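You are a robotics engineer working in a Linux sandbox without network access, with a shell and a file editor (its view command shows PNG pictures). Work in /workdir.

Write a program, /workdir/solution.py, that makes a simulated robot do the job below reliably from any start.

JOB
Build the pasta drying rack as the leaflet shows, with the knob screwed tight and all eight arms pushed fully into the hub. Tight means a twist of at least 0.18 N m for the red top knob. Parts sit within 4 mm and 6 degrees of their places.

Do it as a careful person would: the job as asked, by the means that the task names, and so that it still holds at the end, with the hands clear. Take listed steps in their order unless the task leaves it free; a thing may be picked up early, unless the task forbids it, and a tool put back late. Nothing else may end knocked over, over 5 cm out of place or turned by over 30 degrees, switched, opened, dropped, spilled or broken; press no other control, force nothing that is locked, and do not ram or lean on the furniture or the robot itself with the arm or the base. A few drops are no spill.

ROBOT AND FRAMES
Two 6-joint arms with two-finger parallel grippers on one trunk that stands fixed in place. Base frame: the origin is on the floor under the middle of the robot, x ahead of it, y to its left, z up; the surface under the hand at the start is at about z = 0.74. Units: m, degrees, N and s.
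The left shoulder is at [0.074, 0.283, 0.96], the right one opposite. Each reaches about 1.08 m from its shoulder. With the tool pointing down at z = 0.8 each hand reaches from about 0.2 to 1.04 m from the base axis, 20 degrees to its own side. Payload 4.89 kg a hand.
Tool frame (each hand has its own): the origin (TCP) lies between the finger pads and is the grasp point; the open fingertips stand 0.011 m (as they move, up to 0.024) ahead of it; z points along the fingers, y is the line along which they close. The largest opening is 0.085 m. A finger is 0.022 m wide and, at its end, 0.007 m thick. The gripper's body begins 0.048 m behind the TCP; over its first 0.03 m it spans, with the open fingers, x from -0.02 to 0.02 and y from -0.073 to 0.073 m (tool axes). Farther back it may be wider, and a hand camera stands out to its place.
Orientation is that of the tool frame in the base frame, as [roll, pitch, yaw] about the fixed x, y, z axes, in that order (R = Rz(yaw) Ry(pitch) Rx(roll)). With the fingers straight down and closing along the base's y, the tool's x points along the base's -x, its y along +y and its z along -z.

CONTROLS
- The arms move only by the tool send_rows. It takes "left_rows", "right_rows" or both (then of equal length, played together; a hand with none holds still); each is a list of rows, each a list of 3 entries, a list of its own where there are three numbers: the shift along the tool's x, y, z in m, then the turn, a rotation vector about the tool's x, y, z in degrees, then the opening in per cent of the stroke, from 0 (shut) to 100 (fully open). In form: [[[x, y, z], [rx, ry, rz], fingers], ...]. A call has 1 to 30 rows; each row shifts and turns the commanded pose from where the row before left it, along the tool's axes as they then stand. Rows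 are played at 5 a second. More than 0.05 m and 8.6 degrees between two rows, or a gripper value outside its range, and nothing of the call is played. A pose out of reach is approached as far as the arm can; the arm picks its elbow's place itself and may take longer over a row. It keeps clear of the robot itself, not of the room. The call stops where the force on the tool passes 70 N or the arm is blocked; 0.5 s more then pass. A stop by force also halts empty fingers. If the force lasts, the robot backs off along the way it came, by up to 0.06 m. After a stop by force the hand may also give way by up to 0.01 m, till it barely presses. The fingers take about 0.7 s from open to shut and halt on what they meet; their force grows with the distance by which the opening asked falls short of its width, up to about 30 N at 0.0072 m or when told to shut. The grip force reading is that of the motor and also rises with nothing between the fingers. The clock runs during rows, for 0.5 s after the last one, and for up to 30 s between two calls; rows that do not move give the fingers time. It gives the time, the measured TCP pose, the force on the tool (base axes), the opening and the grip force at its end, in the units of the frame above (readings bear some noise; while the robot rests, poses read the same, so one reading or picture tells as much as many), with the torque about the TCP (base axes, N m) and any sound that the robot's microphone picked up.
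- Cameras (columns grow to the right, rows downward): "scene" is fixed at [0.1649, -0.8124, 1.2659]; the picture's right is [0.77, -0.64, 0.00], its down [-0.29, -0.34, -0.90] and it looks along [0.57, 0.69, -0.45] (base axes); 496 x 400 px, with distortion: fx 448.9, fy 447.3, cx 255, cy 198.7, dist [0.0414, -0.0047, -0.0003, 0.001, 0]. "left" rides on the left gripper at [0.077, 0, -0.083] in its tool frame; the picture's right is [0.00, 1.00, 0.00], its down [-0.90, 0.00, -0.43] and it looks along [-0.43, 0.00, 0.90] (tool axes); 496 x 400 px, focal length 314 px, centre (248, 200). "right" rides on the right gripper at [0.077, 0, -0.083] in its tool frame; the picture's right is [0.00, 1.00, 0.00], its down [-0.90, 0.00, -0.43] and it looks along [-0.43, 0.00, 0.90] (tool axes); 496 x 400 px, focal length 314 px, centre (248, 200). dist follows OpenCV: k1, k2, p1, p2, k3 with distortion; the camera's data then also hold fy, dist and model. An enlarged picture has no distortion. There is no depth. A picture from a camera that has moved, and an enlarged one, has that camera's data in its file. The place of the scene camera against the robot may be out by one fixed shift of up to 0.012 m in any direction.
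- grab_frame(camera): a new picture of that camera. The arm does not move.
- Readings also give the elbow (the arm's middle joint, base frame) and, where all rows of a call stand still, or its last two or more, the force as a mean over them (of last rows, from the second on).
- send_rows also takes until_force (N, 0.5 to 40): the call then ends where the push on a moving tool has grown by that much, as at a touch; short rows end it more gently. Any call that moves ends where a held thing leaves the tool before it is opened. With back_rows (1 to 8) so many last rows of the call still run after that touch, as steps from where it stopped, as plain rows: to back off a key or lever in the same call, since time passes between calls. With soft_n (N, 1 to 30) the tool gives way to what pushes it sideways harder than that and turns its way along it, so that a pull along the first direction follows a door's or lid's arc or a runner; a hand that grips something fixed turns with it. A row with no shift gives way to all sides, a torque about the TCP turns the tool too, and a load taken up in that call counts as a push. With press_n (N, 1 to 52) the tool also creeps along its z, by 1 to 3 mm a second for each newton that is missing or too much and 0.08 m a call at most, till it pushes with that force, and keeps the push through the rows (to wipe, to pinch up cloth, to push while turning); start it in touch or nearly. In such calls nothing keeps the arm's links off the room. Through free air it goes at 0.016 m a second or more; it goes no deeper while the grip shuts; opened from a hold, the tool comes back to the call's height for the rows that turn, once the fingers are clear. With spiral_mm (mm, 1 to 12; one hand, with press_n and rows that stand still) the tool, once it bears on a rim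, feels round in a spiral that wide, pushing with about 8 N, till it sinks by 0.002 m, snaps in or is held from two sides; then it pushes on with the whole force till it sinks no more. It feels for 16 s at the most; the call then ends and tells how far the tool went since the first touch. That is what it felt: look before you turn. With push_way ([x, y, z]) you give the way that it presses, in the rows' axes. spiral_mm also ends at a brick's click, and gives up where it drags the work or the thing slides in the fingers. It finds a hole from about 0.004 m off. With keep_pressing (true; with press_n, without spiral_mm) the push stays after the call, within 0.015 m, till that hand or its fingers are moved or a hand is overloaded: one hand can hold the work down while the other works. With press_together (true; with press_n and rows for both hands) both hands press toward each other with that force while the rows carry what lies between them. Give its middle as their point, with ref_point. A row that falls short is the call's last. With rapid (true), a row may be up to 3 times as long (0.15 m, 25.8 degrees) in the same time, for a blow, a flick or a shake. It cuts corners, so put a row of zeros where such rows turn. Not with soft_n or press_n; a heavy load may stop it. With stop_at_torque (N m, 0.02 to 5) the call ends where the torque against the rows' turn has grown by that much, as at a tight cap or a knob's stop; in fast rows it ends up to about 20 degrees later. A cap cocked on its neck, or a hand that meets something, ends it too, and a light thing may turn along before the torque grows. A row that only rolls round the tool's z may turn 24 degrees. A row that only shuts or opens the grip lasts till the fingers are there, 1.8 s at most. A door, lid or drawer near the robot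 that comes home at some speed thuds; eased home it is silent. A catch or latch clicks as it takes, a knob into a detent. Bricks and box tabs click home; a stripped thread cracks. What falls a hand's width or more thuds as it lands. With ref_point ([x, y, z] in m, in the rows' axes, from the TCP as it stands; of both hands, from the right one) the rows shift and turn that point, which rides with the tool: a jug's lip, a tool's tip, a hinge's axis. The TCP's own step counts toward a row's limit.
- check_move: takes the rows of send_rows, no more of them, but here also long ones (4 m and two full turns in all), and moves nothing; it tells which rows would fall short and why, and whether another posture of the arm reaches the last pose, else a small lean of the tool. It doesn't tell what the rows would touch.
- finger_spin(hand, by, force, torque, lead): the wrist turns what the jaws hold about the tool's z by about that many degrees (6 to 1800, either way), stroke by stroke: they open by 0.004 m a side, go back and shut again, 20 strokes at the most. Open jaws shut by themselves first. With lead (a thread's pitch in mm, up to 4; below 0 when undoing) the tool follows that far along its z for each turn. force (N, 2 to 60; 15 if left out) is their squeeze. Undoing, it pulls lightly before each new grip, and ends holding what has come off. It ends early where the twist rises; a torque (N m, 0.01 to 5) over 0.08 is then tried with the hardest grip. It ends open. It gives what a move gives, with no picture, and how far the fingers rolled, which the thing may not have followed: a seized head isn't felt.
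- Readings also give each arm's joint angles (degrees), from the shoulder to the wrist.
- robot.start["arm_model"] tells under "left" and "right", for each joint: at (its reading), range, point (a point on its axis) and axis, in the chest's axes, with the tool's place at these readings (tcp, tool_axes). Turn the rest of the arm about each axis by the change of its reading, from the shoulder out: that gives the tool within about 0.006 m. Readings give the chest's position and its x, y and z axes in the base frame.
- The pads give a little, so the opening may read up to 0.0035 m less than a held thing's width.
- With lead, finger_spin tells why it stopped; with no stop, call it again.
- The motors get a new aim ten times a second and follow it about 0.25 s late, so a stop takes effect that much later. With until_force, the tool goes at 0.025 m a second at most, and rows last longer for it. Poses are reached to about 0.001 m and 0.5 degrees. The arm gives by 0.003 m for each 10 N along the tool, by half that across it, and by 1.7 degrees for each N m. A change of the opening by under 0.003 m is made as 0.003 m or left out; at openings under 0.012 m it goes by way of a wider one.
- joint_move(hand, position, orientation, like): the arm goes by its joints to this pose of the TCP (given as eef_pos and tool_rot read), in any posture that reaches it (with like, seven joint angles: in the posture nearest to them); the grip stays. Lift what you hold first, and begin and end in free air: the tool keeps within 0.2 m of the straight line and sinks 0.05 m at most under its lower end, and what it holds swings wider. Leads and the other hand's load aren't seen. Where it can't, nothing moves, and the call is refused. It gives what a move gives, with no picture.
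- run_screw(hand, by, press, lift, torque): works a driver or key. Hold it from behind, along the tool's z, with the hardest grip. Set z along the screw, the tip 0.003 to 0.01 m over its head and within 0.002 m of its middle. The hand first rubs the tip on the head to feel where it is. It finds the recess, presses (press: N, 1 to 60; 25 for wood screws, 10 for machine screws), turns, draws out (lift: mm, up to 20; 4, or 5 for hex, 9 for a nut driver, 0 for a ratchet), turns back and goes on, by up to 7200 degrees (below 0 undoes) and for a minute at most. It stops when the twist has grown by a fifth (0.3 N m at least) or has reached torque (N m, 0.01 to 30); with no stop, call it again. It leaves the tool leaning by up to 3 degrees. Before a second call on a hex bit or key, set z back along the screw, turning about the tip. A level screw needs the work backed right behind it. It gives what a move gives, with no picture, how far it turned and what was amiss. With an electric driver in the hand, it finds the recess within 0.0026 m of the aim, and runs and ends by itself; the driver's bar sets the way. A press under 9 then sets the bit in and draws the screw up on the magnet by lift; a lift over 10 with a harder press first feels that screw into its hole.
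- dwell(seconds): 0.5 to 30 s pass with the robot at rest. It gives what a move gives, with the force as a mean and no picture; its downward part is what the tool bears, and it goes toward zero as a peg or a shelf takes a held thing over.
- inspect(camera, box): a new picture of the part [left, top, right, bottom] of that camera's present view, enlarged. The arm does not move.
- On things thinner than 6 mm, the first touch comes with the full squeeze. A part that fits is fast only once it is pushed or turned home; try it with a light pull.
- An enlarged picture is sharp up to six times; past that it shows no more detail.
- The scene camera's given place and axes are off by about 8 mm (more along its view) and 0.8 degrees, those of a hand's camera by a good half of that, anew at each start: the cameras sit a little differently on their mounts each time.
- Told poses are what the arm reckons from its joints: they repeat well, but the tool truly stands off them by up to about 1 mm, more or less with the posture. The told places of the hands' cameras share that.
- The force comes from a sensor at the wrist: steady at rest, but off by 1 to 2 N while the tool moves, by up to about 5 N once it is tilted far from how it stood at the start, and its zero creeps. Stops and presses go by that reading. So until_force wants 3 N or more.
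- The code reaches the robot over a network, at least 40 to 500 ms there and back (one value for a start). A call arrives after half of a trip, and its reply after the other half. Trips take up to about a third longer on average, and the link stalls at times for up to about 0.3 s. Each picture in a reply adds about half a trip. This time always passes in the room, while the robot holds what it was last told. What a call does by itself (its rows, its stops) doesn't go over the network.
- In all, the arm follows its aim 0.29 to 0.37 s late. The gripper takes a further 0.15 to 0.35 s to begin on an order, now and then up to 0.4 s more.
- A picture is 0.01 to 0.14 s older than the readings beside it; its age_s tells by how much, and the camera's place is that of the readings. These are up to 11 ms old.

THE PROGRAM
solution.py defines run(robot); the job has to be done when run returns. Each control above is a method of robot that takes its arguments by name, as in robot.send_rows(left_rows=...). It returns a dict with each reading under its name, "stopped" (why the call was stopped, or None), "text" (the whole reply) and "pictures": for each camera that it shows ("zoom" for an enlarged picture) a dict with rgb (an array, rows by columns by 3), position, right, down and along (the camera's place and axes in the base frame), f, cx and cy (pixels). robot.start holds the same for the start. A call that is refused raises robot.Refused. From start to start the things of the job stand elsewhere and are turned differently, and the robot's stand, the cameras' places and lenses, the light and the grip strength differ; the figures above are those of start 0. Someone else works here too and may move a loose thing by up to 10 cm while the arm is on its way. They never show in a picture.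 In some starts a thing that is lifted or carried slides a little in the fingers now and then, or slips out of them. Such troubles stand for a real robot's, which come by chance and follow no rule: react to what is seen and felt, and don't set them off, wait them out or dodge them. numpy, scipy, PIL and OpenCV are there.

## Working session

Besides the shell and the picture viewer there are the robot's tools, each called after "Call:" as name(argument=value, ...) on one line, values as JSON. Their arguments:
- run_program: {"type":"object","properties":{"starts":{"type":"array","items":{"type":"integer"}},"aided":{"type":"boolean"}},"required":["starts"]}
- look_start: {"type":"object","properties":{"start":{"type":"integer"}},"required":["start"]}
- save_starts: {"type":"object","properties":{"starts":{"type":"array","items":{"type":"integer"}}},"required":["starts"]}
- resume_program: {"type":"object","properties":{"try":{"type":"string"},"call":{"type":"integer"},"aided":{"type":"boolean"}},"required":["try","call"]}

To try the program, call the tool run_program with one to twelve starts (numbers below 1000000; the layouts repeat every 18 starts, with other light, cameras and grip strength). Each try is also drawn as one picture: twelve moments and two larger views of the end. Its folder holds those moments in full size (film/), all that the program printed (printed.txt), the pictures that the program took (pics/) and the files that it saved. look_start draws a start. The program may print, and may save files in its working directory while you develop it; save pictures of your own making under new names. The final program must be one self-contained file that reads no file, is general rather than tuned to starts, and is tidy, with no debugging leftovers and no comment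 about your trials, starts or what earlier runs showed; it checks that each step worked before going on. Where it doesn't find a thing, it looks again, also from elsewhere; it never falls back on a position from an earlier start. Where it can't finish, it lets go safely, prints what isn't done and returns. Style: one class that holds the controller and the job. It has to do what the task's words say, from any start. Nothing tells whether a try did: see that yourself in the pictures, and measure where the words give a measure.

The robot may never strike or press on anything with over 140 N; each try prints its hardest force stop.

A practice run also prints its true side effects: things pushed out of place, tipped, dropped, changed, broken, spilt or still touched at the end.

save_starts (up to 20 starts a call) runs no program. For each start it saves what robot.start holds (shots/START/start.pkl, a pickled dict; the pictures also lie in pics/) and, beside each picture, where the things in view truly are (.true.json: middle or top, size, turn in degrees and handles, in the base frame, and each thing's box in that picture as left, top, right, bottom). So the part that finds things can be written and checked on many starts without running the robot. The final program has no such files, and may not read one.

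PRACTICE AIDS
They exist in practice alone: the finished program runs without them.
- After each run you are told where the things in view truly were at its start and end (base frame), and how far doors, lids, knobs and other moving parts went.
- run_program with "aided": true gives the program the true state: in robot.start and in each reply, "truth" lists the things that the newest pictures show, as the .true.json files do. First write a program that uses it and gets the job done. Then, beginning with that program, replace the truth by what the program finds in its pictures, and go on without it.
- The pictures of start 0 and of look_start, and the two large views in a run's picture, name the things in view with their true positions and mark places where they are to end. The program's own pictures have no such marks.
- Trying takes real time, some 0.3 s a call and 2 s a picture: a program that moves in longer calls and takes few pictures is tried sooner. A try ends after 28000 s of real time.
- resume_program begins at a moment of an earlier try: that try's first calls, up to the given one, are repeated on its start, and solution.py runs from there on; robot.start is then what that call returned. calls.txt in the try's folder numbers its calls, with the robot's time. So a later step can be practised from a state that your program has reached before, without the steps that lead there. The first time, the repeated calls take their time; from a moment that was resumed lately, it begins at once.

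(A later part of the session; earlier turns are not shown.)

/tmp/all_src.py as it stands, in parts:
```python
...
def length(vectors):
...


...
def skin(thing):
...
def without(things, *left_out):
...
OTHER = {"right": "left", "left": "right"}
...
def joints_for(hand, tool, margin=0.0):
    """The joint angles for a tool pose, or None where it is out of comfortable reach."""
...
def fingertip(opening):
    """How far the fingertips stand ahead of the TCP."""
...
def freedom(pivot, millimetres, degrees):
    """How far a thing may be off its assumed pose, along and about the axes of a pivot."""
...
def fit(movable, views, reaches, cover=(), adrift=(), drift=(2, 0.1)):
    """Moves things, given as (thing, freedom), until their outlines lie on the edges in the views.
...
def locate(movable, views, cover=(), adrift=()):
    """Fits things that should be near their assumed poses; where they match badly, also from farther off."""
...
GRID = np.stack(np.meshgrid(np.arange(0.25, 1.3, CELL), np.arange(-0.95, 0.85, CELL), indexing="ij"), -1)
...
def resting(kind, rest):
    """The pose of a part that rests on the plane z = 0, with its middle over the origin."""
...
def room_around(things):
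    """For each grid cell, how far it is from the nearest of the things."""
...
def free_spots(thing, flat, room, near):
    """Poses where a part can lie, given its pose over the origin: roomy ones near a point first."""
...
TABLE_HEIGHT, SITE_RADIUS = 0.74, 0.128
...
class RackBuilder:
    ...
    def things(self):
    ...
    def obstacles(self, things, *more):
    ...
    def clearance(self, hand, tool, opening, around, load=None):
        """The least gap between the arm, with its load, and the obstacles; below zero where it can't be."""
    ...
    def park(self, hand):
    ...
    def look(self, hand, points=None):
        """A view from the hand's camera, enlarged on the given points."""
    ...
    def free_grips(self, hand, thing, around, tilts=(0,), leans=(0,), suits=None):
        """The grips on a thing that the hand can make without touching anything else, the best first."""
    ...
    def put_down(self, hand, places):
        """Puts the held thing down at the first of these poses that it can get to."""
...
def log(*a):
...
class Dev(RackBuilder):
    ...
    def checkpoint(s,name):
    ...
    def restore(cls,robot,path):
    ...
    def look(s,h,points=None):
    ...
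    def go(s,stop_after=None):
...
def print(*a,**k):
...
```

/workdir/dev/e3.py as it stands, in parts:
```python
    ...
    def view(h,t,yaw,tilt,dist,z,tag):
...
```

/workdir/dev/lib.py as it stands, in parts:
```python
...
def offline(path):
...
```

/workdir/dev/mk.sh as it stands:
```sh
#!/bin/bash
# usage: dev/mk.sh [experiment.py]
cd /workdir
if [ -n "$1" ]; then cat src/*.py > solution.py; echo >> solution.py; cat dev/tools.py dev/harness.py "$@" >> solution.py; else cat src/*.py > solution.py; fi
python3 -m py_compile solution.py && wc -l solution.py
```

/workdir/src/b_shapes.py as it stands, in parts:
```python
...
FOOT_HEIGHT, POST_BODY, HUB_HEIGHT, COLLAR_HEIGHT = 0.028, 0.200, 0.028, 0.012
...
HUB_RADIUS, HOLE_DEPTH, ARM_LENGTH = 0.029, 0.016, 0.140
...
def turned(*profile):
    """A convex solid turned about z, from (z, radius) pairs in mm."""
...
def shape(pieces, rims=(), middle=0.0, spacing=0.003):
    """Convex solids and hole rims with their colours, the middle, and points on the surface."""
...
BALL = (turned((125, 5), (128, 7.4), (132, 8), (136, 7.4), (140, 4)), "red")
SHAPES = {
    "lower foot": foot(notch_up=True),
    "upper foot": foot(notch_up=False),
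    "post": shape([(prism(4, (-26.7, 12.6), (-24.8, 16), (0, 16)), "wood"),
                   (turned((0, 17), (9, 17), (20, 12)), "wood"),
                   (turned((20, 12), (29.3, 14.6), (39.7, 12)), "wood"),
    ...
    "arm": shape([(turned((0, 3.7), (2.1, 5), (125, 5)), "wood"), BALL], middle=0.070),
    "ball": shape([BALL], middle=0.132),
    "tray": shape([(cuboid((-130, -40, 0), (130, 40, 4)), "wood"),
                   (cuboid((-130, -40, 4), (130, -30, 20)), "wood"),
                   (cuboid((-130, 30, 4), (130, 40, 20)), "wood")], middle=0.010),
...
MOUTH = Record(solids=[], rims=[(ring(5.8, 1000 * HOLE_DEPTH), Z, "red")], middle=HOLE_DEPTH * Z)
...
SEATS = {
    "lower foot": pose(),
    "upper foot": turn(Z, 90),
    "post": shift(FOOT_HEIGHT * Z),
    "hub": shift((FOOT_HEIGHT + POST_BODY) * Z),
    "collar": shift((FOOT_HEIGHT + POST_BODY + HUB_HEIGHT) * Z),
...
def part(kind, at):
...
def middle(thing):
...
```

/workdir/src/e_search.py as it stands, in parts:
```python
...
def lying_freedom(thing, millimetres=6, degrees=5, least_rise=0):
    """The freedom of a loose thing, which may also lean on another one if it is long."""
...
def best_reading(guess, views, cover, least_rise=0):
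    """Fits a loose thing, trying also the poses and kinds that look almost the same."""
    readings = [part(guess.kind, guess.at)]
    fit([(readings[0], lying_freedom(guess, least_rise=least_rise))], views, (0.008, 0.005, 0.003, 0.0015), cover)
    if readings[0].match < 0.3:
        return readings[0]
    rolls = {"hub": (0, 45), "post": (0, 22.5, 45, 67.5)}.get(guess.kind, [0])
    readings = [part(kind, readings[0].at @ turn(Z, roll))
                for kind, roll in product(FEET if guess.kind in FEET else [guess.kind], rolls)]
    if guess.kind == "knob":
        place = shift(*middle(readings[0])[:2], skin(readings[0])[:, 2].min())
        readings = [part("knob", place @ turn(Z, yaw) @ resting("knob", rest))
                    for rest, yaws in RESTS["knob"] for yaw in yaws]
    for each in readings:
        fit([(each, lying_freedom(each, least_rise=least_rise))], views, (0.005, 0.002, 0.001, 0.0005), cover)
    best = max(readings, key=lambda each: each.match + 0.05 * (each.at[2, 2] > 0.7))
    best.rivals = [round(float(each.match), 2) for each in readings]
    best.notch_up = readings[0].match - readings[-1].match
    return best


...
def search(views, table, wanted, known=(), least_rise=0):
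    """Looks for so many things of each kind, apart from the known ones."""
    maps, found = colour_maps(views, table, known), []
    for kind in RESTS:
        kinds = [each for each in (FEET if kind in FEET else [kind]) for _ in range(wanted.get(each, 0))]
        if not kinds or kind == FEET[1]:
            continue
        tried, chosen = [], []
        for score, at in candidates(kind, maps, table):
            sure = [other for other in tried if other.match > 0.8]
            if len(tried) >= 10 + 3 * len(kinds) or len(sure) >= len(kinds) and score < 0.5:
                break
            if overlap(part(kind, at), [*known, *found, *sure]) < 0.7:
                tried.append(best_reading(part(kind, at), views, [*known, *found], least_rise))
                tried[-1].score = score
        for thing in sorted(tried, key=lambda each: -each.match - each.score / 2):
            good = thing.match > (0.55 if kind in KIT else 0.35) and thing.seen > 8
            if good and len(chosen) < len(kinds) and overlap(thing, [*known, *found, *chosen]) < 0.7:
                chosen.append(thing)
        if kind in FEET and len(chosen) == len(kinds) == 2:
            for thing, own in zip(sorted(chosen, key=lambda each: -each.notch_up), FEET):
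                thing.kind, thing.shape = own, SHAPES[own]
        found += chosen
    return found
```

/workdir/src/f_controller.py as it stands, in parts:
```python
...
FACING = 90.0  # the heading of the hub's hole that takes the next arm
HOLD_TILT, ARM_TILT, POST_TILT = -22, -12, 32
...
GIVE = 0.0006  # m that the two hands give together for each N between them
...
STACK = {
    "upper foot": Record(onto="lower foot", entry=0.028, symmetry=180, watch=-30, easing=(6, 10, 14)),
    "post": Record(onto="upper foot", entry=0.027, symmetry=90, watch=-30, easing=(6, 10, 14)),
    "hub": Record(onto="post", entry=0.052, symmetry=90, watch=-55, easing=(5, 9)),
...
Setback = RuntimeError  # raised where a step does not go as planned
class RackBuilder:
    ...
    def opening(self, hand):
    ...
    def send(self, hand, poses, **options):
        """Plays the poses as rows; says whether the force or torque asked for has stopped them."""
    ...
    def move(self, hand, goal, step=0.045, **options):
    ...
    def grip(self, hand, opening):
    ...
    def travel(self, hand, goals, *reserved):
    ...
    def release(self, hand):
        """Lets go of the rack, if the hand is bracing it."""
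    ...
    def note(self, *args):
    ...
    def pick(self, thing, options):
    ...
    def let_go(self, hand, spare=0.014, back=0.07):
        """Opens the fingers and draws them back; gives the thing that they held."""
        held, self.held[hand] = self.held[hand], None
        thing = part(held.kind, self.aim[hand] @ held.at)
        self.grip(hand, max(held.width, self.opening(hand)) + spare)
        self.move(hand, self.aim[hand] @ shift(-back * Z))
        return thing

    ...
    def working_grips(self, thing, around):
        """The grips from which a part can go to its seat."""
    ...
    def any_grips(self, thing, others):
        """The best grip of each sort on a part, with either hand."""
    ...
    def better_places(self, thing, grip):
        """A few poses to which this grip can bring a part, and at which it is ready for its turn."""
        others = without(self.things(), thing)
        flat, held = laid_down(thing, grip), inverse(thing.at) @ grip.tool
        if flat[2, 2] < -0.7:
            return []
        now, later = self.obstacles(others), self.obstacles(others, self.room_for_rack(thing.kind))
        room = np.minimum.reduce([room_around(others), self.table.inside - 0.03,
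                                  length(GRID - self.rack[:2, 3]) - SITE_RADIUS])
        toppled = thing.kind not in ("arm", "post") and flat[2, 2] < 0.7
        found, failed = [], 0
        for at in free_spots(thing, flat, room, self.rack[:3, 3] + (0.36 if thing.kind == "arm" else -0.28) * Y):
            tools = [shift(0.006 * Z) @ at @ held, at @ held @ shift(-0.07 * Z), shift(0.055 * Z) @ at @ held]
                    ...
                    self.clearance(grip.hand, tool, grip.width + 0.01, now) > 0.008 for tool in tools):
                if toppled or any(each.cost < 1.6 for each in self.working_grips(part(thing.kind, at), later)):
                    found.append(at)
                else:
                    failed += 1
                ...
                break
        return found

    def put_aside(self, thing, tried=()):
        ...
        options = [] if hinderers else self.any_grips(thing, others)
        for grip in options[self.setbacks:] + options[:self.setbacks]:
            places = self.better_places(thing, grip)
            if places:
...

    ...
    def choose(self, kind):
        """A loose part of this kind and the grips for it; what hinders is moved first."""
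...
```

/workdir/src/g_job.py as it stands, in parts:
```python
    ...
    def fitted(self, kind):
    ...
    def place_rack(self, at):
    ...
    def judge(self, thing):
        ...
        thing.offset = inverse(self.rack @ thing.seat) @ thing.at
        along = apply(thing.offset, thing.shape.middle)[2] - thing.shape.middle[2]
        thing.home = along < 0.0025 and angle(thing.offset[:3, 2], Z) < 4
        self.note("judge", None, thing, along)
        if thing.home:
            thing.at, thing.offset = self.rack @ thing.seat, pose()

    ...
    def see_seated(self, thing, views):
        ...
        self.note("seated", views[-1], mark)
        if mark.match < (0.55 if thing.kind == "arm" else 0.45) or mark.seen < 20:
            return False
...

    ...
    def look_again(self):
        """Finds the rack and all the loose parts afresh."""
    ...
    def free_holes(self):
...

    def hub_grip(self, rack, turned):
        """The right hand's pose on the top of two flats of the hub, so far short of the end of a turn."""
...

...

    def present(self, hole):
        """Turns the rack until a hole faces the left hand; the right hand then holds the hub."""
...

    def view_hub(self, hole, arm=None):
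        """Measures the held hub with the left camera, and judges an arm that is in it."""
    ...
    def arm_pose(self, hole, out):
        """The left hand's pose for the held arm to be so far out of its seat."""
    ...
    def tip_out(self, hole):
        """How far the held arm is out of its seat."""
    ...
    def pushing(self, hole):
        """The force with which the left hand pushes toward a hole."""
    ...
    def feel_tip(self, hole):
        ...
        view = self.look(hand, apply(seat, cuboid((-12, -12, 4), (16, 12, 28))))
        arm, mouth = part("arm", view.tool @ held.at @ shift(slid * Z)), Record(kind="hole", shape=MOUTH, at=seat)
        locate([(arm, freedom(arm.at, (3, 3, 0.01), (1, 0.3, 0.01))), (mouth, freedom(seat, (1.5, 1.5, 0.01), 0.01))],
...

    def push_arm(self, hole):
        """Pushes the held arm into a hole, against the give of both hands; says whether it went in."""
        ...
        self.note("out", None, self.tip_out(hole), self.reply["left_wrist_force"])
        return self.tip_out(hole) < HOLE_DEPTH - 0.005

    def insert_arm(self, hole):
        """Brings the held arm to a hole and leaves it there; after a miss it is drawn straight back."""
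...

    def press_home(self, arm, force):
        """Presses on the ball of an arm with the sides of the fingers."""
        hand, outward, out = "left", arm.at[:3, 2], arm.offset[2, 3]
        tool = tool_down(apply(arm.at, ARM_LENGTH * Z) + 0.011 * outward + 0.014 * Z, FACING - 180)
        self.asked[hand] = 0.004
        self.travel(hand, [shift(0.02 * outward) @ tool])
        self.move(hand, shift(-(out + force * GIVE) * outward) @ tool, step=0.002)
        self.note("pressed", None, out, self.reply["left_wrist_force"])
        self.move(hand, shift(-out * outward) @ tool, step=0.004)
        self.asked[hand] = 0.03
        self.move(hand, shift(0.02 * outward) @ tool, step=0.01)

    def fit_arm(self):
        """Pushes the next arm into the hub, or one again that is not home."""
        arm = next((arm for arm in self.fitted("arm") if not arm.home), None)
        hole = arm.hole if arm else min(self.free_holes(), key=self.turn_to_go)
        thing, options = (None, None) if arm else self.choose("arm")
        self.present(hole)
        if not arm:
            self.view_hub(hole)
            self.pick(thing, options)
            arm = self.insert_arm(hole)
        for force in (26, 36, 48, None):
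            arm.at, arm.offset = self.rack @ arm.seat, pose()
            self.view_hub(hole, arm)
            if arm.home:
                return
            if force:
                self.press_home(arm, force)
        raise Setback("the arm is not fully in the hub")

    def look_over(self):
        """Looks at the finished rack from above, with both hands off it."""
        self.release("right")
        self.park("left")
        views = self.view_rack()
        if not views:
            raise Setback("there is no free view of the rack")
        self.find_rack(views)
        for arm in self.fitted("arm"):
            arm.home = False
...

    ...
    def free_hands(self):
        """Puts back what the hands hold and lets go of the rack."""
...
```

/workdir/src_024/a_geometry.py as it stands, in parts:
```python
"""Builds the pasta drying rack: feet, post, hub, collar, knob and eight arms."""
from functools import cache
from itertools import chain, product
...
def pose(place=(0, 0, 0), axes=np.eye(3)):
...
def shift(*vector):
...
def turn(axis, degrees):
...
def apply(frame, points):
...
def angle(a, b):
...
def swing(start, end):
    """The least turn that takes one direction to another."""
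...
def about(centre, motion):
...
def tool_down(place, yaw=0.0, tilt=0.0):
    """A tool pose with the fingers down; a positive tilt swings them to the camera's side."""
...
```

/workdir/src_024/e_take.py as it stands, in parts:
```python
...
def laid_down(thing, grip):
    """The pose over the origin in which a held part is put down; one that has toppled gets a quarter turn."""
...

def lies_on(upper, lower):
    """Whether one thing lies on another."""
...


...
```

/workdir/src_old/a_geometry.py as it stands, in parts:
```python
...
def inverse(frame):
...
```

View /workdir/m.png

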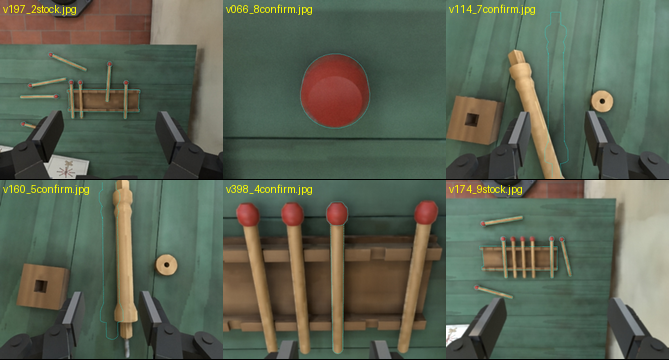

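```bash
cd /workdir && cp -r src src_031 && cat > dev/ed.py <<'E'
def sub(path, a, b):
    path='/workdir/src/'+path
    s=open(path).read(); assert s.count(a)==1, (path,s.count(a),a); open(path,'w').write(s.replace(a,b))
def between(path, a, z, b):
    path='/workdir/src/'+path
    s=open(path).read(); assert s.count(a)==1,(path,a); i=s.index(a); j=s.index(z,i+1); open(path,'w').write(s[:i]+b+s[j:])
E
python3 - <<'E'
exec(open('dev/ed.py').read())
sub('a_geometry.py','from functools import cache','from contextlib import suppress\nfrom functools import cache')
sub('b_shapes.py','''    "ball": shape([BALL], middle=0.132),
''','''    "ball": shape([BALL], middle=0.132),
    "tip": shape([(turned((0, 3.7), (2.1, 5), (6, 5)), "wood"), (turned((6, 5), (60, 5)), "steel")]),
''')
# arms that lie on the tray or on other things
sub('e_search.py','''    readings = [part(guess.kind, guess.at)]
    fit([(readings[0], lying_freedom(guess, least_rise=least_rise))], views, (0.008, 0.005, 0.003, 0.0015), cover)
    if readings[0].match < 0.3:
''','''    readings = [part(guess.kind, guess.at)]
    fit([(readings[0], lying_freedom(guess, least_rise=least_rise))], views, (0.008, 0.005, 0.003, 0.0015), cover)
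    if readings[0].match < 0.3:
''')
sub('e_search.py','''                tried.append(best_reading(part(kind, at), views, [*known, *found], least_rise))
                tried[-1].score = score
''','''                for rise in (0, 0.015) if kind == "arm" and len(views) > 1 else [0]:
                    tried.append(best_reading(part(kind, shift(rise * Z) @ at), views, [*known, *found], least_rise))
                    tried[-1].score = score
                    if tried[-1].match > 0.9:
                        break
''')
sub('e_search.py','''if len(tried) >= 10 + 3 * len(kinds) or''','''if len(tried) >= 10 + 5 * len(kinds) or''')
sub('f_controller.py','''watch=-30, easing=(6, 10, 14)),
    "hub"''','''watch=-30, easing=(6, 10, 14, 18)),
    "hub"''')
sub('g_job.py','''        along = apply(thing.offset, thing.shape.middle)[2] - thing.shape.middle[2]
        thing.home = along < 0.0025 and angle(thing.offset[:3, 2], Z) < 4
        self.note("judge", None, thing, along)
''','''        thing.out = apply(thing.offset, thing.shape.middle)[2] - thing.shape.middle[2]
        thing.home = thing.out < 0.0025 and angle(thing.offset[:3, 2], Z) < 4
        self.note("judge", None, thing, thing.out)
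''')
sub('g_job.py','''        if mark.match < (0.55 if thing.kind == "arm" else 0.45) or mark.seen < 20:''','''        if mark.match < 0.45 or mark.seen < 8:''')
between('g_job.py','    def hub_grip(self','    def present(self','''    def hub_grip(self, rack, turned, tilt=HOLD_TILT):
        """The right hand's pose on the top of two flats of the hub, so far short of the end of a turn."""
        top = apply(rack @ SEATS["hub"], (HUB_HEIGHT - 0.0065) * Z)
        return tool_down(top, FACING + turned, tilt) @ shift(-fingertip(2 * HUB_RADIUS) * Z)

    def take_hub(self, tool):
        self.bracing["right"] = True
        if self.move("right", tool, until_force=6):
            raise Setback("the fingers do not go over the hub")
        self.grip("right", 0)
        if abs(self.opening("right") - 2 * HUB_RADIUS) > 0.004:
            raise Setback("the hub is not between the fingers")

    def turn_rack(self, degrees):
        """Takes the hub afresh, turns the rack clockwise, which can't undo the knob, and keeps hold."""
        hand = "right"
        if self.opening(hand) < 2 * HUB_RADIUS + 0.008:
            self.grip(hand, 0.08)
            self.send(hand, [shift(0.008 * Z) @ self.hub_grip(self.pivot, back) for back in np.linspace(0, degrees, 7)])
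        self.take_hub(self.hub_grip(self.pivot, degrees))
        self.send(hand, [self.hub_grip(self.pivot, back) for back in np.linspace(degrees, 0, 9)[1:]])
        self.place_rack(self.rack @ turn(Z, -degrees))

''')
between('g_job.py','        arm, mouth = part("arm", view.tool','    def push_arm(self','''        arm, mouth = view.tool @ held.at @ shift(slid * Z), Record(kind="hole", shape=MOUTH, at=seat)
        tips = [part("tip", shift(higher * Z) @ arm) for higher in (0, -0.003, 0.003, -0.006, 0.006)]
        for tip in tips:
            fit([(tip, freedom(tip.at, (3, 3, 0.01), 0.01))], [view], (0.0025, 0.0015, 0.0008, 0.0004))
        tip = max(tips, key=lambda each: each.match)
        locate([(mouth, freedom(seat, (1.5, 1.5, 0.01), 0.01))], [view], [tip])
        self.note("tip", view, tip, mouth, slid, (tip.at - arm)[:3, 3], (mouth.at - seat)[:3, 3])
        self.move(hand, under @ self.arm_pose(hole, HOLE_DEPTH + 0.008), step=0.006)
        if tip.match > 0.4:
            ball = apply(arm, SHAPES["ball"].middle)
            found = tip.at[:3, 3] + (seat - mouth.at)[:3, 3] * (mouth.match > 0.35)
            held.at = inverse(view.tool) @ about(ball, swing(arm[:3, 3] - ball, found - ball)) @ arm

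''')
sub('g_job.py','return self.tip_out(hole) < HOLE_DEPTH - 0.005','return self.tip_out(hole) < HOLE_DEPTH - 0.002')
between('g_job.py','    def press_home(self','    def look_over(self','''    def press_home(self, arm, force):
        """Presses on the ball of a tight arm with the sides of the fingers, while a finger backs the hub."""
        hand, outward = "left", (self.rack @ arm.seat)[:3, 2]
        tool = tool_down(apply(arm.at, ARM_LENGTH * Z) + 0.011 * outward + 0.014 * Z, FACING - 180)
        self.asked[hand] = 0.004
        self.travel(hand, [shift(0.03 * outward) @ tool])
        self.release("right")
        backings = [self.hub_grip(self.rack, side, tilt=0) for side in (-90, 90)]
        self.take_hub(backings[self.travel("right", [shift(0.05 * Z) @ each for each in backings])])
        idle, depth = self.pushing(arm.hole), 0
        for _ in range(4):
            depth = min(depth + (force + idle - self.pushing(arm.hole)) * 0.8 * GIVE, arm.out + 1.2 * force * GIVE)
            self.move(hand, shift(-depth * outward) @ tool, step=0.003)
            self.note("pressed", None, arm.out, depth, self.reply["left_wrist_force"], self.tool("right")[:3, 3] / 5)
            if self.pushing(arm.hole) > idle + force - 3:
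                break
        with suppress(Setback):  # the robot takes the end of this touch for a dropped part
            self.move(hand, tool, step=0.006)
        self.move(hand, shift(0.03 * outward) @ tool)
        self.release("right")

    def fit_arm(self):
        """Pushes the next arm into the hub, or one again that is not home."""
        arm = next((arm for arm in self.fitted("arm") if not arm.home), None)
        hole = arm.hole if arm else min(self.free_holes(), key=self.turn_to_go)
        if not arm:
            thing, options = self.choose("arm")
            self.present(hole)
            self.view_hub(hole)
            self.pick(thing, options)
            arm = self.insert_arm(hole)
        for force in (38, 52, None):
            arm.offset = pose()
            self.present(hole)
            self.view_hub(hole, arm)
            if arm.home and (arm.out < 0.0013 or not force):
                return
            if force:
                self.press_home(arm, force)
        raise Setback("the arm is not fully in the hub")

''')
E
grep -n "def view_hub" -A16 src/g_job.py; ls runs/031_start48/ck_* runs/031_start47/ck_* | tr '\n' ' '
```

```text
301:    def view_hub(self, hole, arm=None):
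302-        """Measures the held hub with the left camera, and judges an arm that is in it."""
303-        hub, seat = self.fitted("hub")[0], self.rack @ arm_seat(hole)
304-        self.asked["left"] = STROKE
305-        self.travel("left", [tool_down(apply(seat, out * Z) + 0.095 * Z, FACING - 180, ARM_TILT)
306-                             for out in (0.09, 0.11)])
307-        view = self.look("left", np.vstack([skin(thing) for thing in (hub, arm) if thing]))
308-        if not self.measure(hub, [view], hand="left"):
309-            raise Setback("the hub is not where it should be")
310-        self.holding = self.tool("right")
311-        if arm and not self.see_seated(arm, [view]):
312-            raise Setback("the arm is not to be seen in the hub")
313-
314-    def arm_pose(self, hole, out):
315-        """The left hand's pose for the held arm to be so far out of its seat."""
316-        axis = self.held["left"].at[:3, 2]
317-        down = unit(Z - axis[2] * axis)
runs/031_start47/ck_136.pkl runs/031_start47/ck_158.pkl runs/031_start47/ck_181.pkl runs/031_start47/ck_203.pkl runs/031_start47/ck_222.pkl runs/031_start47/ck_254.pkl runs/031_start47/ck_284.pkl runs/031_start47/ck_314.pkl runs/031_start47/ck_344.pkl runs/031_start47/ck_383.pkl runs/031_start47/ck_413.pkl runs/031_start47/ck_78.pkl runs/031_start47/ck_99.pkl runs/031_start47/ck_stock.pkl runs/031_start48/ck_126.pkl runs/031_start48/ck_148.pkl runs/031_start48/ck_174.pkl runs/031_start48/ck_196.pkl runs/031_start48/ck_218.pkl runs/031_start48/ck_240.pkl runs/031_start48/ck_259.pkl runs/031_start48/ck_398.pkl runs/031_start48/ck_428.pkl runs/031_start48/ck_458.pkl runs/031_start48/ck_488.pkl runs/031_start48/ck_518.pkl runs/031_start48/ck_548.pkl runs/031_start48/ck_580.pkl runs/031_start48/ck_93.pkl runs/031_start48/ck_stock.pkl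 
```

```bash
cd /workdir && cat > dev/_res.py <<'E'
def run(robot):
    b=Dev.restore(robot,'/workdir/runs/031_start48/ck_259.pkl'); b.cap=340; b.go('arm 2')
E
dev/mk.sh dev/_res.py
```

```text
2032 solution.py
```

Call:
resume_program(try="031_start48", call=259, aided=true)

```text
start 48: the program ran to its end; ended at 747 s after 62 calls; force stops 0; side effects: pr hub is still touched; picture: runs/032_start48/film.png
truly, at the start (base frame, m): lower rack foot middle [0.674, 0.006, 0.754], turned 170.0 degrees; upper rack foot middle [0.854, -0.233, 0.754], turned -53.0 degrees; turned rack post middle [0.887, -0.387, 0.757], turned -49.0 degrees; red rack hub middle [0.657, -0.138, 0.754], turned -4.0 degrees; wooden collar middle [0.614, -0.346, 0.746], turned 153.0 degrees; drying arm middle [0.841, 0.244, 0.746], turned -82.0 degrees; drying arm middle [0.613, 0.435, 0.746], turned -18.0 degrees; drying arm middle [0.725, 0.348, 0.761], turned 180.0 degrees; drying arm middle [0.789, 0.473, 0.746], turned 113.0 degrees; drying arm middle [0.725, 0.284, 0.761], turned 180.0 degrees; drying arm middle [0.602, 0.285, 0.746], turned -103.0 degrees; drying arm middle [0.702, 0.106, 0.746], turned 176.0 degrees; drying arm middle [0.725, 0.188, 0.761], turned 180.0 degrees; red top knob middle [0.594, -0.226, 0.755], turned 61.0 degrees
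truly, at the end (base frame, m): lower rack foot middle [0.704, -0.119, 0.754], turned 93.0 degrees; upper rack foot middle [0.704, -0.119, 0.754], turned -87.0 degrees; turned rack post middle [0.704, -0.12, 0.882], turned 91.0 degrees; red rack hub middle [0.704, -0.12, 0.982], turned 0.0 degrees; wooden collar middle [0.704, -0.12, 1.002], turned 158.0 degrees; drying arm middle [0.841, 0.244, 0.746], turned -82.0 degrees; drying arm middle [0.613, 0.435, 0.746], turned -18.0 degrees; drying arm middle [0.725, 0.348, 0.761], turned 180.0 degrees; drying arm middle [0.863, 0.363, 0.746], turned 133.0 degrees; drying arm middle [0.725, 0.284, 0.761], turned 180.0 degrees; drying arm middle [0.602, 0.285, 0.746], turned -103.0 degrees; drying arm middle [0.762, -0.06, 0.981], turned 46.0 degrees; drying arm middle [0.704, -0.037, 0.982], turned 90.0 degrees; red top knob middle [0.704, -0.12, 1.023], turned 38.0 degrees; leaflet middle [1.031, 0.081, 0.873], turned -94.0 degrees
stopped after arm 2 t 746.4
```

```bash
cd /workdir && grep -E "^  \[|PRINT|FREE" runs/032_start48/log.txt | grep -vE "trim|confirm" | cut -c1-150 | sed -E 's/ +/ /g'
```

```text
 [262] measure right hub:0.79/262 err[-0.3 0.2 -1.4]
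 [268] measure left hub:0.97/215 err[-0.3 -0.1 -0.7]
 [277] held left arm:0.76/184 err[-0.2 -0.3 0.1]
 [280] tip left tip:0.78/45 hole:0.46/59 1.2 [-0.9 -0. -0.3] [0.1 0. 0.4]
 [284] entered 14.2 [-1.3 5.7 1.6]
 [285] pushed -0.2 [-1.4 17.8 1.2]
 [287] held left arm:0.83/177 err[-1.1 -0.5 -0.9]
 [287] out -1.2 [-0.8 2.3 -1.5]
 [291] measure left hub:1.00/87 err[-0.2 -1. -0.8]
 [291] seated left ball:1.00/50
 [291] judge arm:0.00/0 err[-0.5 -0.3 -1.2] 0.7
 [291] done push in arm 1
 [298] measure left hub:0.92/220 err[-0.5 0.1 -0.5]
 [307] held left arm:0.79/187 err[-0.2 -0.9 -0.3]
 [310] tip left tip:0.91/47 hole:0.45/60 0.9 [-1. -0. -0.5] [-0. -0. -0.]
 [314] entered 12.9 [-0.9 4.2 1.5]
 [315] pushed 0.2 [-1.7 18.1 4.5]
 [317] held left arm:0.83/163 err[-0.7 -0.7 -0.1]
 [317] out -1.1 [-0.4 2.2 2.2]
 [321] measure left hub:0.96/90 err[-0.6 -0.8 -0.8]
 [321] seated left ball:1.00/50
 [321] judge arm:0.00/0 err[-1. -0.8 -2.6] -0.1
 [321] done push in arm 2
PRINT stopped after arm 2 t 746.4
```

```bash
cd /workdir && cat > dev/_res.py <<'E'
class XX(Dev):
    def feel_tip(s,hole):
        super().feel_tip(hole); h=s.held['left']; t=s.aim['left']
        h.at=inverse(t)@shift(0.0010,0,0)@t@h.at
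def run(robot):
    b=XX.restore(robot,'/workdir/runs/031_start48/ck_259.pkl'); b.cap=360; b.go('arm 3')
E
dev/mk.sh dev/_res.py
```

```text
2036 solution.py
```

Call:
resume_program(try="031_start48", call=259, aided=true)

```text
start 48: the program ran to its end; ended at 887 s after 138 calls; force stops 0; side effects: pr hub is still touched; picture: runs/033_start48/film.png
truly, at the start (base frame, m): lower rack foot middle [0.674, 0.006, 0.754], turned 170.0 degrees; upper rack foot middle [0.854, -0.233, 0.754], turned -53.0 degrees; turned rack post middle [0.887, -0.387, 0.757], turned -49.0 degrees; red rack hub middle [0.657, -0.138, 0.754], turned -4.0 degrees; wooden collar middle [0.614, -0.346, 0.746], turned 153.0 degrees; drying arm middle [0.841, 0.244, 0.746], turned -82.0 degrees; drying arm middle [0.613, 0.435, 0.746], turned -18.0 degrees; drying arm middle [0.725, 0.348, 0.761], turned 180.0 degrees; drying arm middle [0.789, 0.473, 0.746], turned 113.0 degrees; drying arm middle [0.725, 0.284, 0.761], turned 180.0 degrees; drying arm middle [0.602, 0.285, 0.746], turned -103.0 degrees; drying arm middle [0.702, 0.106, 0.746], turned 176.0 degrees; drying arm middle [0.725, 0.188, 0.761], turned 180.0 degrees; red top knob middle [0.594, -0.226, 0.755], turned 61.0 degrees
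truly, at the end (base frame, m): lower rack foot middle [0.706, -0.136, 0.754], turned 46.0 degrees; upper rack foot middle [0.706, -0.136, 0.754], turned -134.0 degrees; turned rack post middle [0.707, -0.134, 0.882], turned 46.0 degrees; red rack hub middle [0.708, -0.133, 0.982], turned -45.0 degrees; wooden collar middle [0.709, -0.132, 1.002], turned 113.0 degrees; drying arm middle [0.707, -0.049, 0.979], turned 91.0 degrees; drying arm middle [0.613, 0.435, 0.746], turned -18.0 degrees; drying arm middle [0.725, 0.348, 0.761], turned 180.0 degrees; drying arm middle [0.863, 0.363, 0.746], turned 133.0 degrees; drying arm middle [0.725, 0.284, 0.761], turned 180.0 degrees; drying arm middle [0.602, 0.285, 0.746], turned -103.0 degrees; drying arm middle [0.792, -0.131, 0.98], turned 1.0 degrees; drying arm middle [0.767, -0.073, 0.98], turned 46.0 degrees; red top knob middle [0.709, -0.132, 1.024], turned -7.0 degrees; leaflet middle [1.031, 0.081, 0.873], turned -94.0 degrees
stopped after arm 3 t 886.7
```

```bash
cd /workdir && grep -E "^  \[|PRINT|FREE" runs/033_start48/log.txt | grep -vE "trim|confirm" | cut -c1-150 | sed -E 's/ +/ /g'
```

```text
 [262] measure right hub:0.77/262 err[ 0. -0. -1.3]
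 [268] measure left hub:1.00/216 err[-1. -0.2 -0.3]
 [277] held left arm:0.78/189 err[ 0.2 0.1 -0.7]
 [280] tip left tip:0.96/46 hole:0.49/55 0.7 [-0.5 -0. -0.6] [-0.5 -0. 0.1]
 [284] entered 13.8 [-1.1 5.9 -0.3]
 [285] pushed 0.0 [-0.1 16.8 0.5]
 [287] held left arm:0.82/202 err[-0.6 -0.3 0.1]
 [287] out 12.0 [ 0.2 3.7 -1.6]
 [291] measure left hub:1.00/87 err[-1. -0.4 -0.7]
 [291] seated left ball:1.00/31
 [291] judge arm:0.00/0 err[-0.9 0.6 0.6] 14.0
 [298] pressed 14.0 18.2 [-0.5 14. -0.4] [ 0.1 -0. 0.2]
 [299] pressed 14.0 29.5 [-0.6 23.6 0.2] [ 0.1 -0. 0.2]
 [300] pressed 14.0 36.2 [-1.7 29.3 0.3] [ 0.1 -0. 0.2]
 [301] pressed 14.0 40.1 [-1.2 34. -0.1] [ 0.1 -0. 0.2]
 [308] measure right hub:0.73/286 err[ 0.1 -0. -1.4]
 [314] measure left hub:0.99/87 err[-0.8 -0.6 -0.9]
 [314] seated left ball:1.00/50
 [314] judge arm:0.00/0 err[-1.7 -0.7 -1.4] 0.9
 [314] done push in arm 1
 [321] measure left hub:0.95/220 err[-0.8 -0.2 -0.8]
 [330] held left arm:0.81/188 err[-0.3 -0.3 -0.1]
 [333] tip left tip:0.89/47 hole:0.54/57 0.5 [-1. -0. -0.4] [-0.1 -0. 0.3]
 [337] entered 12.8 [0.3 5.8 1.3]
 [338] pushed 0.1 [-0.9 18.8 2.7]
 [340] held left arm:0.87/164 err[ 0.1 -0.5 -0.4]
 [340] out -1.0 [1. 3.3 0.8]
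 [344] measure left hub:0.96/89 err[-0.7 -0.5 -0.8]
 [344] seated left ball:1.00/50
 [344] judge arm:0.00/0 err[-0.8 -1.6 -2.6] -0.1
 [344] done push in arm 2
 [351] measure left hub:0.92/220 err[-0.6 0.1 -0.4]
 [360] held left arm:0.81/194 err[-0.3 -0.8 -0.2]
 [363] tip left tip:0.78/46 hole:0.47/55 0.8 [-0.7 -0. 0.2] [-0.2 -0. 0.1]
 [367] entered 14.3 [-0.8 6.4 0.8]
 [368] pushed 0.9 [ 0.8 17.8 -0.3]
 [370] held left arm:0.82/204 err[-0.2 0.2 -0.5]
 [370] out 12.4 [ 0.3 3.6 -2.3]
 [374] measure left hub:0.97/89 err[-0.5 -0.3 -0.8]
 [374] seated left ball:1.00/33
 [374] judge arm:0.00/0 err[-0.4 0.7 0. ] 14.0
 [381] pressed 14.0 18.2 [ 0.3 10.2 -0.2] [ 0.1 -0. 0.2]
 [382] pressed 14.0 30.9 [-0.2 25.2 1.3] [ 0.1 -0. 0.2]
 [383] pressed 14.0 36.4 [-0.6 32. 0.7] [ 0.1 -0. 0.2]
 [384] pressed 14.0 38.6 [-0.9 33.4 0.8] [ 0.1 -0. 0.2]
 [391] measure right hub:0.76/269 err[ 0.6 0.6 -1.2]
 [397] measure left hub:0.96/80 err[-0.3 0.1 -0.7]
 [397] seated left ball:1.00/50
 [397] judge arm:0.00/0 err[-0.5 -0.1 -1. ] 0.8
 [397] done push in arm 3
PRINT stopped after arm 3 t 886.7
```

```bash
cd /workdir && python3 - <<'E'
exec(open('dev/ed.py').read())
sub('g_job.py','''depth = min(depth + (force + idle - self.pushing(arm.hole)) * 0.8 * GIVE, arm.out + 1.2 * force * GIVE)''','''depth = min(depth + (force + idle - self.pushing(arm.hole)) * GIVE, arm.out + 1.4 * force * GIVE)''')
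sub('g_job.py','for force in (38, 52, None):','for force in (32, 50, None):')
sub('g_job.py','''        view = self.look("left", np.vstack([skin(thing) for thing in (hub, arm) if thing]))
''','''        view = self.look("left", np.vstack([skin(hub), apply(seat, (ARM_LENGTH + HOLE_DEPTH if arm else 0) * Z)]))
''')
E
cat > dev/x13.py <<'E'
def topple(b,kind):
    thing=next(t for t in b.loose if t.kind==kind); others=without(b.things(),thing); around=b.obstacles(others)
    for grip in [g for h in ('right','left') for g in b.free_grips(h,thing,around,(-33,57))]:
        flat=resting(kind,turn(grip.tool[:3,1],-90*np.sign(grip.tilt))@pose(axes=thing.at[:3,:3])); held=inverse(thing.at)@grip.tool
        room=np.minimum.reduce([room_around(others),b.table.inside-0.08,length(GRID-b.rack[:2,3])-SITE_RADIUS-0.03])
        places=[]
        for at in free_spots(thing,flat,room,b.rack[:3,3]-0.28*Y)[:200]:
            tools=[shift(0.006*Z)@at@held,at@held@shift(-0.07*Z),shift(0.055*Z)@at@held]
            if all(joints_for(grip.hand,t,4) is not None for t in tools) and all(b.clearance(grip.hand,t,grip.width+0.01,around)>0.008 for t in tools): places.append(at)
            if len(places)>2: break
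        if places:
            b.park(OTHER[grip.hand]); b.pick(thing,[grip]); b.put_down(grip.hand,places); log('TOPPLED',kind); return
    log('CANNOT TOPPLE',kind)
def run(robot):
    b=Dev.restore(robot,'/workdir/runs/031_start48/ck_174.pkl'); b.cap=480
    for kind in ('hub','collar','knob'):
        try: topple(b,kind)
        except Setback as e: log('PRINT',e); b.free_hands(); b.look_again()
    b.look_again(); b.checkpoint('toppled')
    for t in b.loose: log('   loose',t.kind,middle(t).round(3),t.at[:3,2].round(2))
    b.go('knob')
E
dev/mk.sh dev/x13.py
```

```text
2051 solution.py
```

Call:
resume_program(try="031_start48", call=174, aided=true)

```text
start 48: the program ran to its end; ended at 1042 s after 450 calls; force stops 0; side effects: none; picture: runs/034_start48/film.png
truly, at the start (base frame, m): lower rack foot middle [0.674, 0.006, 0.754], turned 170.0 degrees; upper rack foot middle [0.854, -0.233, 0.754], turned -53.0 degrees; turned rack post middle [0.887, -0.387, 0.757], turned -49.0 degrees; red rack hub middle [0.657, -0.138, 0.754], turned -4.0 degrees; wooden collar middle [0.614, -0.346, 0.746], turned 153.0 degrees; drying arm middle [0.841, 0.244, 0.746], turned -82.0 degrees; drying arm middle [0.613, 0.435, 0.746], turned -18.0 degrees; drying arm middle [0.725, 0.348, 0.761], turned 180.0 degrees; drying arm middle [0.789, 0.473, 0.746], turned 113.0 degrees; drying arm middle [0.725, 0.284, 0.761], turned 180.0 degrees; drying arm middle [0.602, 0.285, 0.746], turned -103.0 degrees; drying arm middle [0.702, 0.106, 0.746], turned 176.0 degrees; drying arm middle [0.725, 0.188, 0.761], turned 180.0 degrees; red top knob middle [0.594, -0.226, 0.755], turned 61.0 degrees
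truly, at the end (base frame, m): lower rack foot middle [0.703, -0.12, 0.754], turned 166.0 degrees; upper rack foot middle [0.703, -0.12, 0.754], turned -14.0 degrees; turned rack post middle [0.703, -0.119, 0.881], turned 166.0 degrees; red rack hub middle [0.701, -0.39, 0.769], turned -139.0 degrees; wooden collar middle [0.737, -0.445, 0.756], turned 31.0 degrees; drying arm middle [0.841, 0.244, 0.746], turned -82.0 degrees; drying arm middle [0.613, 0.435, 0.746], turned -18.0 degrees; drying arm middle [0.725, 0.348, 0.761], turned 180.0 degrees; drying arm middle [0.863, 0.363, 0.746], turned 133.0 degrees; drying arm middle [0.725, 0.284, 0.761], turned 180.0 degrees; drying arm middle [0.602, 0.285, 0.746], turned -103.0 degrees; drying arm middle [0.699, 0.129, 0.746], turned 177.0 degrees; drying arm middle [0.725, 0.188, 0.761], turned 180.0 degrees; red top knob middle [0.646, -0.338, 0.755], turned -178.0 degrees
Setback: no hub can be taken.
Setback: no hub can be taken.
stopped after knob t 1041.5
```

```bash
cd /workdir && grep -E "^  \[|PRINT|FREE|TOPPLE|loose (hub|knob|collar)|aside" runs/034_start48/log.txt | grep -vE "trim|measure" | cut -c1-170 | sed -E 's/ +/ /g'
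```

```text
 [177] confirm right hub:0.99/378 err[ 0.4 0.2 -1.4]
 [180] confirm right hub:0.92/404 err[ 0.6 0.1 -1.4]
TOPPLED hub
 [189] confirm right collar:1.00/203 err[ 0.9 0.2 -1.4]
 [192] confirm right collar:0.95/347 err[ 1.4 0.1 -1.4]
TOPPLED collar
 [201] confirm right knob:0.97/184 err[ 0.6 -0.4 -1.1]
 [204] confirm right knob:0.74/304 err[ 0.9 -0.3 -1.3]
TOPPLED knob
 [221] rack right rack:0.92/550
 [225] rack right rack:0.89/934
 [225] seated right hub:0.01/320 err[ 0.4 275.7 234.4]
 [225] stock left tray:0.65/630 hub:0.91/148 block:0.91/173 knob:0.89/66 arm:0.96/304 arm:0.93/172 arm:0.94/114 arm:0.92/168 arm:0.97/202 arm:0.95/174 arm:0.93/171 arm:0
 loose hub [ 0.703 -0.397 0.768] [-0.65 0.76 -0. ]
 loose knob [ 0.786 -0.43 0.755] [-0.03 1. -0. ]
 loose collar [ 0.718 -0.466 0.755] [-0.51 0.86 0. ]
 aside hub [ 0.703 -0.397 0.768]
 [227] confirm right hub:1.00/307 err[ 0.9 -0.7 -1.1]
 [230] confirm right hub:0.91/443 err[ 1.3 -0.6 -1.4]
 aside knob [ 0.786 -0.43 0.755]
 [239] confirm right knob:0.92/185 err[ 0.4 -0.2 -0.8]
 [242] confirm right knob:0.58/348 err[ 0.6 0.2 -0.6]
 aside collar [ 0.718 -0.466 0.755]
 [251] confirm right collar:1.00/152 err[ 0. 0.3 -1.8]
 [254] confirm right collar:0.91/362 err[ 0.4 0. -2. ]
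 aside hub [ 0.7 -0.392 0.768]
 [263] confirm right hub:1.00/306 err[ 0.6 -0.3 -1. ]
 [266] confirm right hub:0.88/441 err[ 1. -0.5 -1.5]
 aside knob [ 0.646 -0.338 0.755]
 [275] confirm right knob:0.95/182 err[ 0.8 -0.8 -1.1]
 [278] confirm right knob:0.74/294 err[ 1.1 -0.2 -0.6]
 aside collar [ 0.736 -0.446 0.756]
 [287] confirm right collar:1.00/151 err[ 0.1 -0.2 -1.6]
 [290] confirm right collar:0.84/361 err[ 0.4 -0.4 -2.1]
 aside hub [ 0.7 -0.392 0.768]
 [299] confirm right hub:1.00/304 err[ 0.5 -0.4 -1.3]
 [302] confirm right hub:0.87/441 err[ 0.7 -0.3 -1.5]
 aside knob [ 0.646 -0.338 0.755]
 [311] confirm right knob:0.93/183 err[ 0.6 -1.3 -1.2]
 [314] confirm right knob:0.72/293 err[ 0.8 -0.8 -0.6]
 aside collar [ 0.736 -0.446 0.756]
 [323] confirm right collar:1.00/150 err[ 0.6 -0.2 -1.8]
 [326] confirm right collar:0.85/358 err[ 1.1 -0.5 -2.2]
 aside hub [ 0.7 -0.392 0.768]
 [335] confirm right hub:1.00/303 err[ 0.5 -0.7 -1. ]
 [338] confirm right hub:0.88/435 err[ 1. -0.7 -1.6]
 aside knob [ 0.646 -0.338 0.755]
 [347] confirm right knob:0.95/183 err[ 0.7 -1.3 -1. ]
 [350] confirm right knob:0.78/291 err[ 0.8 -0.7 -0.6]
 aside hub [ 0.7 -0.392 0.768]
 [359] confirm right hub:1.00/303 err[ 0. -0.1 -1.1]
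 [362] confirm right hub:0.89/434 err[ 0.4 -0.1 -1.7]
 aside hub [ 0.7 -0.392 0.768]
 [371] confirm right hub:1.00/302 err[ 0.8 0.4 -1.1]
 [374] confirm right hub:0.89/433 err[ 1.1 0.1 -1.8]
 aside hub [ 0.7 -0.392 0.768]
 [383] confirm right hub:1.00/302 err[ 0.1 -0.4 -1.2]
 [386] confirm right hub:0.87/434 err[ 0.4 -0.4 -1.5]
 aside hub [ 0.7 -0.392 0.768]
 [395] confirm right hub:1.00/302 err[ 0.7 -0. -1.2]
 [398] confirm right hub:0.88/432 err[ 1. -0.1 -1.7]
 aside hub [ 0.7 -0.392 0.768]
 [407] confirm right hub:1.00/301 err[ 0.7 -0.1 -1.1]
 [410] confirm right hub:0.91/433 err[ 0.9 -0.2 -1.5]
PRINT Setback: no hub can be taken.
 FREE HANDS
 [427] rack right rack:0.91/562
 [432] rack right rack:0.90/947
 [432] seated right hub:0.01/315 err[ 4.4 272.2 232.8]
 [432] stock left tray:0.47/610 hub:0.92/148 block:0.93/168 knob:0.92/75 arm:0.97/298 arm:0.92/110 arm:0.92/174 arm:0.90/166 arm:0.95/165 arm:0.94/201 arm:0.91/168 arm:0
 aside hub [ 0.699 -0.393 0.768]
 [434] confirm right hub:1.00/304 err[ 0.4 -0.6 -1.1]
 [437] confirm right hub:0.78/443 err[ 0.6 -0.4 -1.4]
 aside collar [ 0.734 -0.447 0.755]
 [446] confirm right collar:0.84/182 err[-0. -0.3 -1.6]
 [449] confirm right collar:0.85/359 err[-0.3 -0.1 -2. ]
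 aside hub [ 0.718 -0.374 0.768]
 [458] confirm right hub:1.00/303 err[ 1. -0.2 -1.1]
 [461] confirm right hub:0.82/444 err[ 1. 0. -1.5]
 aside collar [ 0.736 -0.446 0.756]
 [470] confirm right collar:1.00/151 err[ 0.1 0.2 -1.6]
 [473] confirm right collar:0.85/359 err[-0.1 0. -2. ]
 aside hub [ 0.7 -0.392 0.768]
 [482] confirm right hub:1.00/303 err[ 0.6 -0.5 -1.3]
 [485] confirm right hub:0.79/443 err[ 0.6 -0.5 -1.2]
 aside collar [ 0.736 -0.446 0.756]
 [494] confirm right collar:1.00/150 err[ 0.6 -0.1 -1.7]
 [497] confirm right collar:0.84/356 err[ 0.1 0. -2. ]
 aside hub [ 0.7 -0.392 0.768]
 [506] confirm right hub:0.99/302 err[ 0.3 -0.4 -1.1]
 [509] confirm right hub:0.80/439 err[ 0.2 -0.4 -1.4]
 aside collar [ 0.736 -0.446 0.756]
 [518] confirm right collar:1.00/150 err[ 0.8 -0.1 -1.6]
 [521] confirm right collar:0.83/355 err[ 0.5 0.4 -1.9]
 aside hub [ 0.7 -0.392 0.768]
 [530] confirm right hub:1.00/302 err[ 0.5 -0.2 -1. ]
 [533] confirm right hub:0.79/438 err[ 0.5 -0.4 -1.5]
 aside collar [ 0.736 -0.446 0.756]
 [542] confirm right collar:1.00/150 err[ 0.1 -0.1 -1.7]
 [545] confirm right collar:0.85/354 err[-0. 0.1 -2. ]
 aside hub [ 0.7 -0.392 0.768]
 [554] confirm right hub:0.99/301 err[ 0.1 -0.4 -1.2]
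 [557] confirm right hub:0.80/437 err[ 0.2 -0.3 -1.5]
 aside hub [ 0.7 -0.392 0.768]
 [566] confirm right hub:1.00/301 err[ 0.4 -0.3 -1.2]
 [569] confirm right hub:0.79/436 err[ 0.4 -0.1 -1.6]
 aside hub [ 0.7 -0.392 0.768]
 [578] confirm right hub:1.00/300 err[ 0.5 -0.4 -1. ]
 [581] confirm right hub:0.81/434 err[ 0.5 -0.1 -1.3]
 aside hub [ 0.7 -0.392 0.768]
 [590] confirm right hub:0.99/300 err[ 0.3 -0.2 -1. ]
 [593] confirm right hub:0.81/433 err[ 0.4 -0.4 -1.6]
 aside hub [ 0.7 -0.392 0.768]
 [602] confirm right hub:1.00/300 err[ 0.9 -0.7 -1.1]
 [605] confirm right hub:0.79/432 err[ 0.5 -0.6 -1.5]
 aside hub [ 0.7 -0.392 0.768]
 [614] confirm right hub:1.00/300 err[ 0.8 0.2 -1.1]
 [617] confirm right hub:0.81/432 err[ 0.9 0.1 -1.3]
PRINT Setback: no hub can be taken.
 FREE HANDS
PRINT stopped after knob t 1041.5
```

```bash
cd /workdir && python3 - <<'E'
exec(open('dev/ed.py').read())
sub('e_take.py','''def lies_on(upper''','''def right_way_up(kind, at):
    """The hub and the collar are the same either way up."""
    flipped = kind in ("hub", "collar") and at[2, 2] < -0.7
    return at @ about(SHAPES[kind].middle, turn(X, 180)) if flipped else at


def lies_on(upper''')
sub('f_controller.py','''        thing = part(held.kind, self.aim[hand] @ held.at)
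        self.grip(hand, max''','''        thing = part(held.kind, right_way_up(held.kind, self.aim[hand] @ held.at))
        self.grip(hand, max''')
sub('f_controller.py','''        if flat[2, 2] < -0.7:
            return []
''','''        if right_way_up(thing.kind, flat)[2, 2] < -0.7:
            return []
''')
sub('f_controller.py','''toppled = thing.kind not in ("arm", "post") and flat[2, 2] < 0.7''','''toppled = thing.kind not in ("arm", "post") and abs(flat[2, 2]) < 0.7''')
sub('f_controller.py','''                if toppled or any(each.cost < 1.6 for each in self.working_grips(part(thing.kind, at), later)):
''','''                there = part(thing.kind, right_way_up(thing.kind, at))
                if toppled or any(each.cost < 1.6 for each in self.working_grips(there, later)):
''')
sub('f_controller.py','''        for grip in options[self.setbacks:] + options[:self.setbacks]:
            places''','''        for grip in sorted(options[self.setbacks:] + options[:self.setbacks],
                           key=lambda grip: -round(right_way_up(thing.kind, laid_down(thing, grip))[2, 2])):
            places''')
E
cat > /tmp/t.py <<'E'
exec(open('/workdir/dev/lib.py').read())
b=offline('/workdir/runs/034_start48/ck_toppled.pkl')
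for t in b.loose:
    if t.kind in('hub','collar','knob'):
        print(t.kind)
        for g in b.any_grips(t,without(b.things(),t)):
            z=round(right_way_up(t.kind,laid_down(t,g))[2,2])
            t0=time.time(); n=len(b.better_places(t,g)) if z>0 else '-'
            print('  ',g.hand,g.tilt,g.lean,z,n,round(time.time()-t0,1),end=';')
        print()
E
cd /tmp && python3 /tmp/t.py
```

```text
hub
   right 0 0 0 - 0.0;   right 0 0 0 - 0.0;   right 20 0 1 0 0.3;   right -20 0 1 0 0.3;   right 20 0 1 0 0.3;   right -20 0 1 0 0.3;   right -33 0 1 3 0.1;   right 35 0 1 0 0.5;   right -33 0 1 3 0.1;   right 35 0 1 0 0.5;   right 57 0 1 3 0.1;
knob
   right 0 0 0 - 0.0;   right 0 0 0 - 0.0;   right 20 0 -1 - 0.0;   right -20 0 1 0 0.4;   right -20 0 -1 - 0.0;   right 20 0 1 0 0.6;   right -33 0 -1 - 0.0;   right 35 0 -1 - 0.0;   right -33 0 1 3 0.3;   right 57 0 -1 - 0.0;   right 35 0 1 0 0.8;
collar
   right 0 0 0 - 0.0;   right 0 0 0 - 0.0;   right 20 0 1 0 0.1;   right -20 0 1 0 0.1;   right 20 0 1 0 0.1;   right -20 0 1 0 0.1;   right 35 0 1 0 0.2;   right -33 0 1 0 0.2;   right -33 0 1 0 0.2;   right 35 0 1 0 0.2;
```

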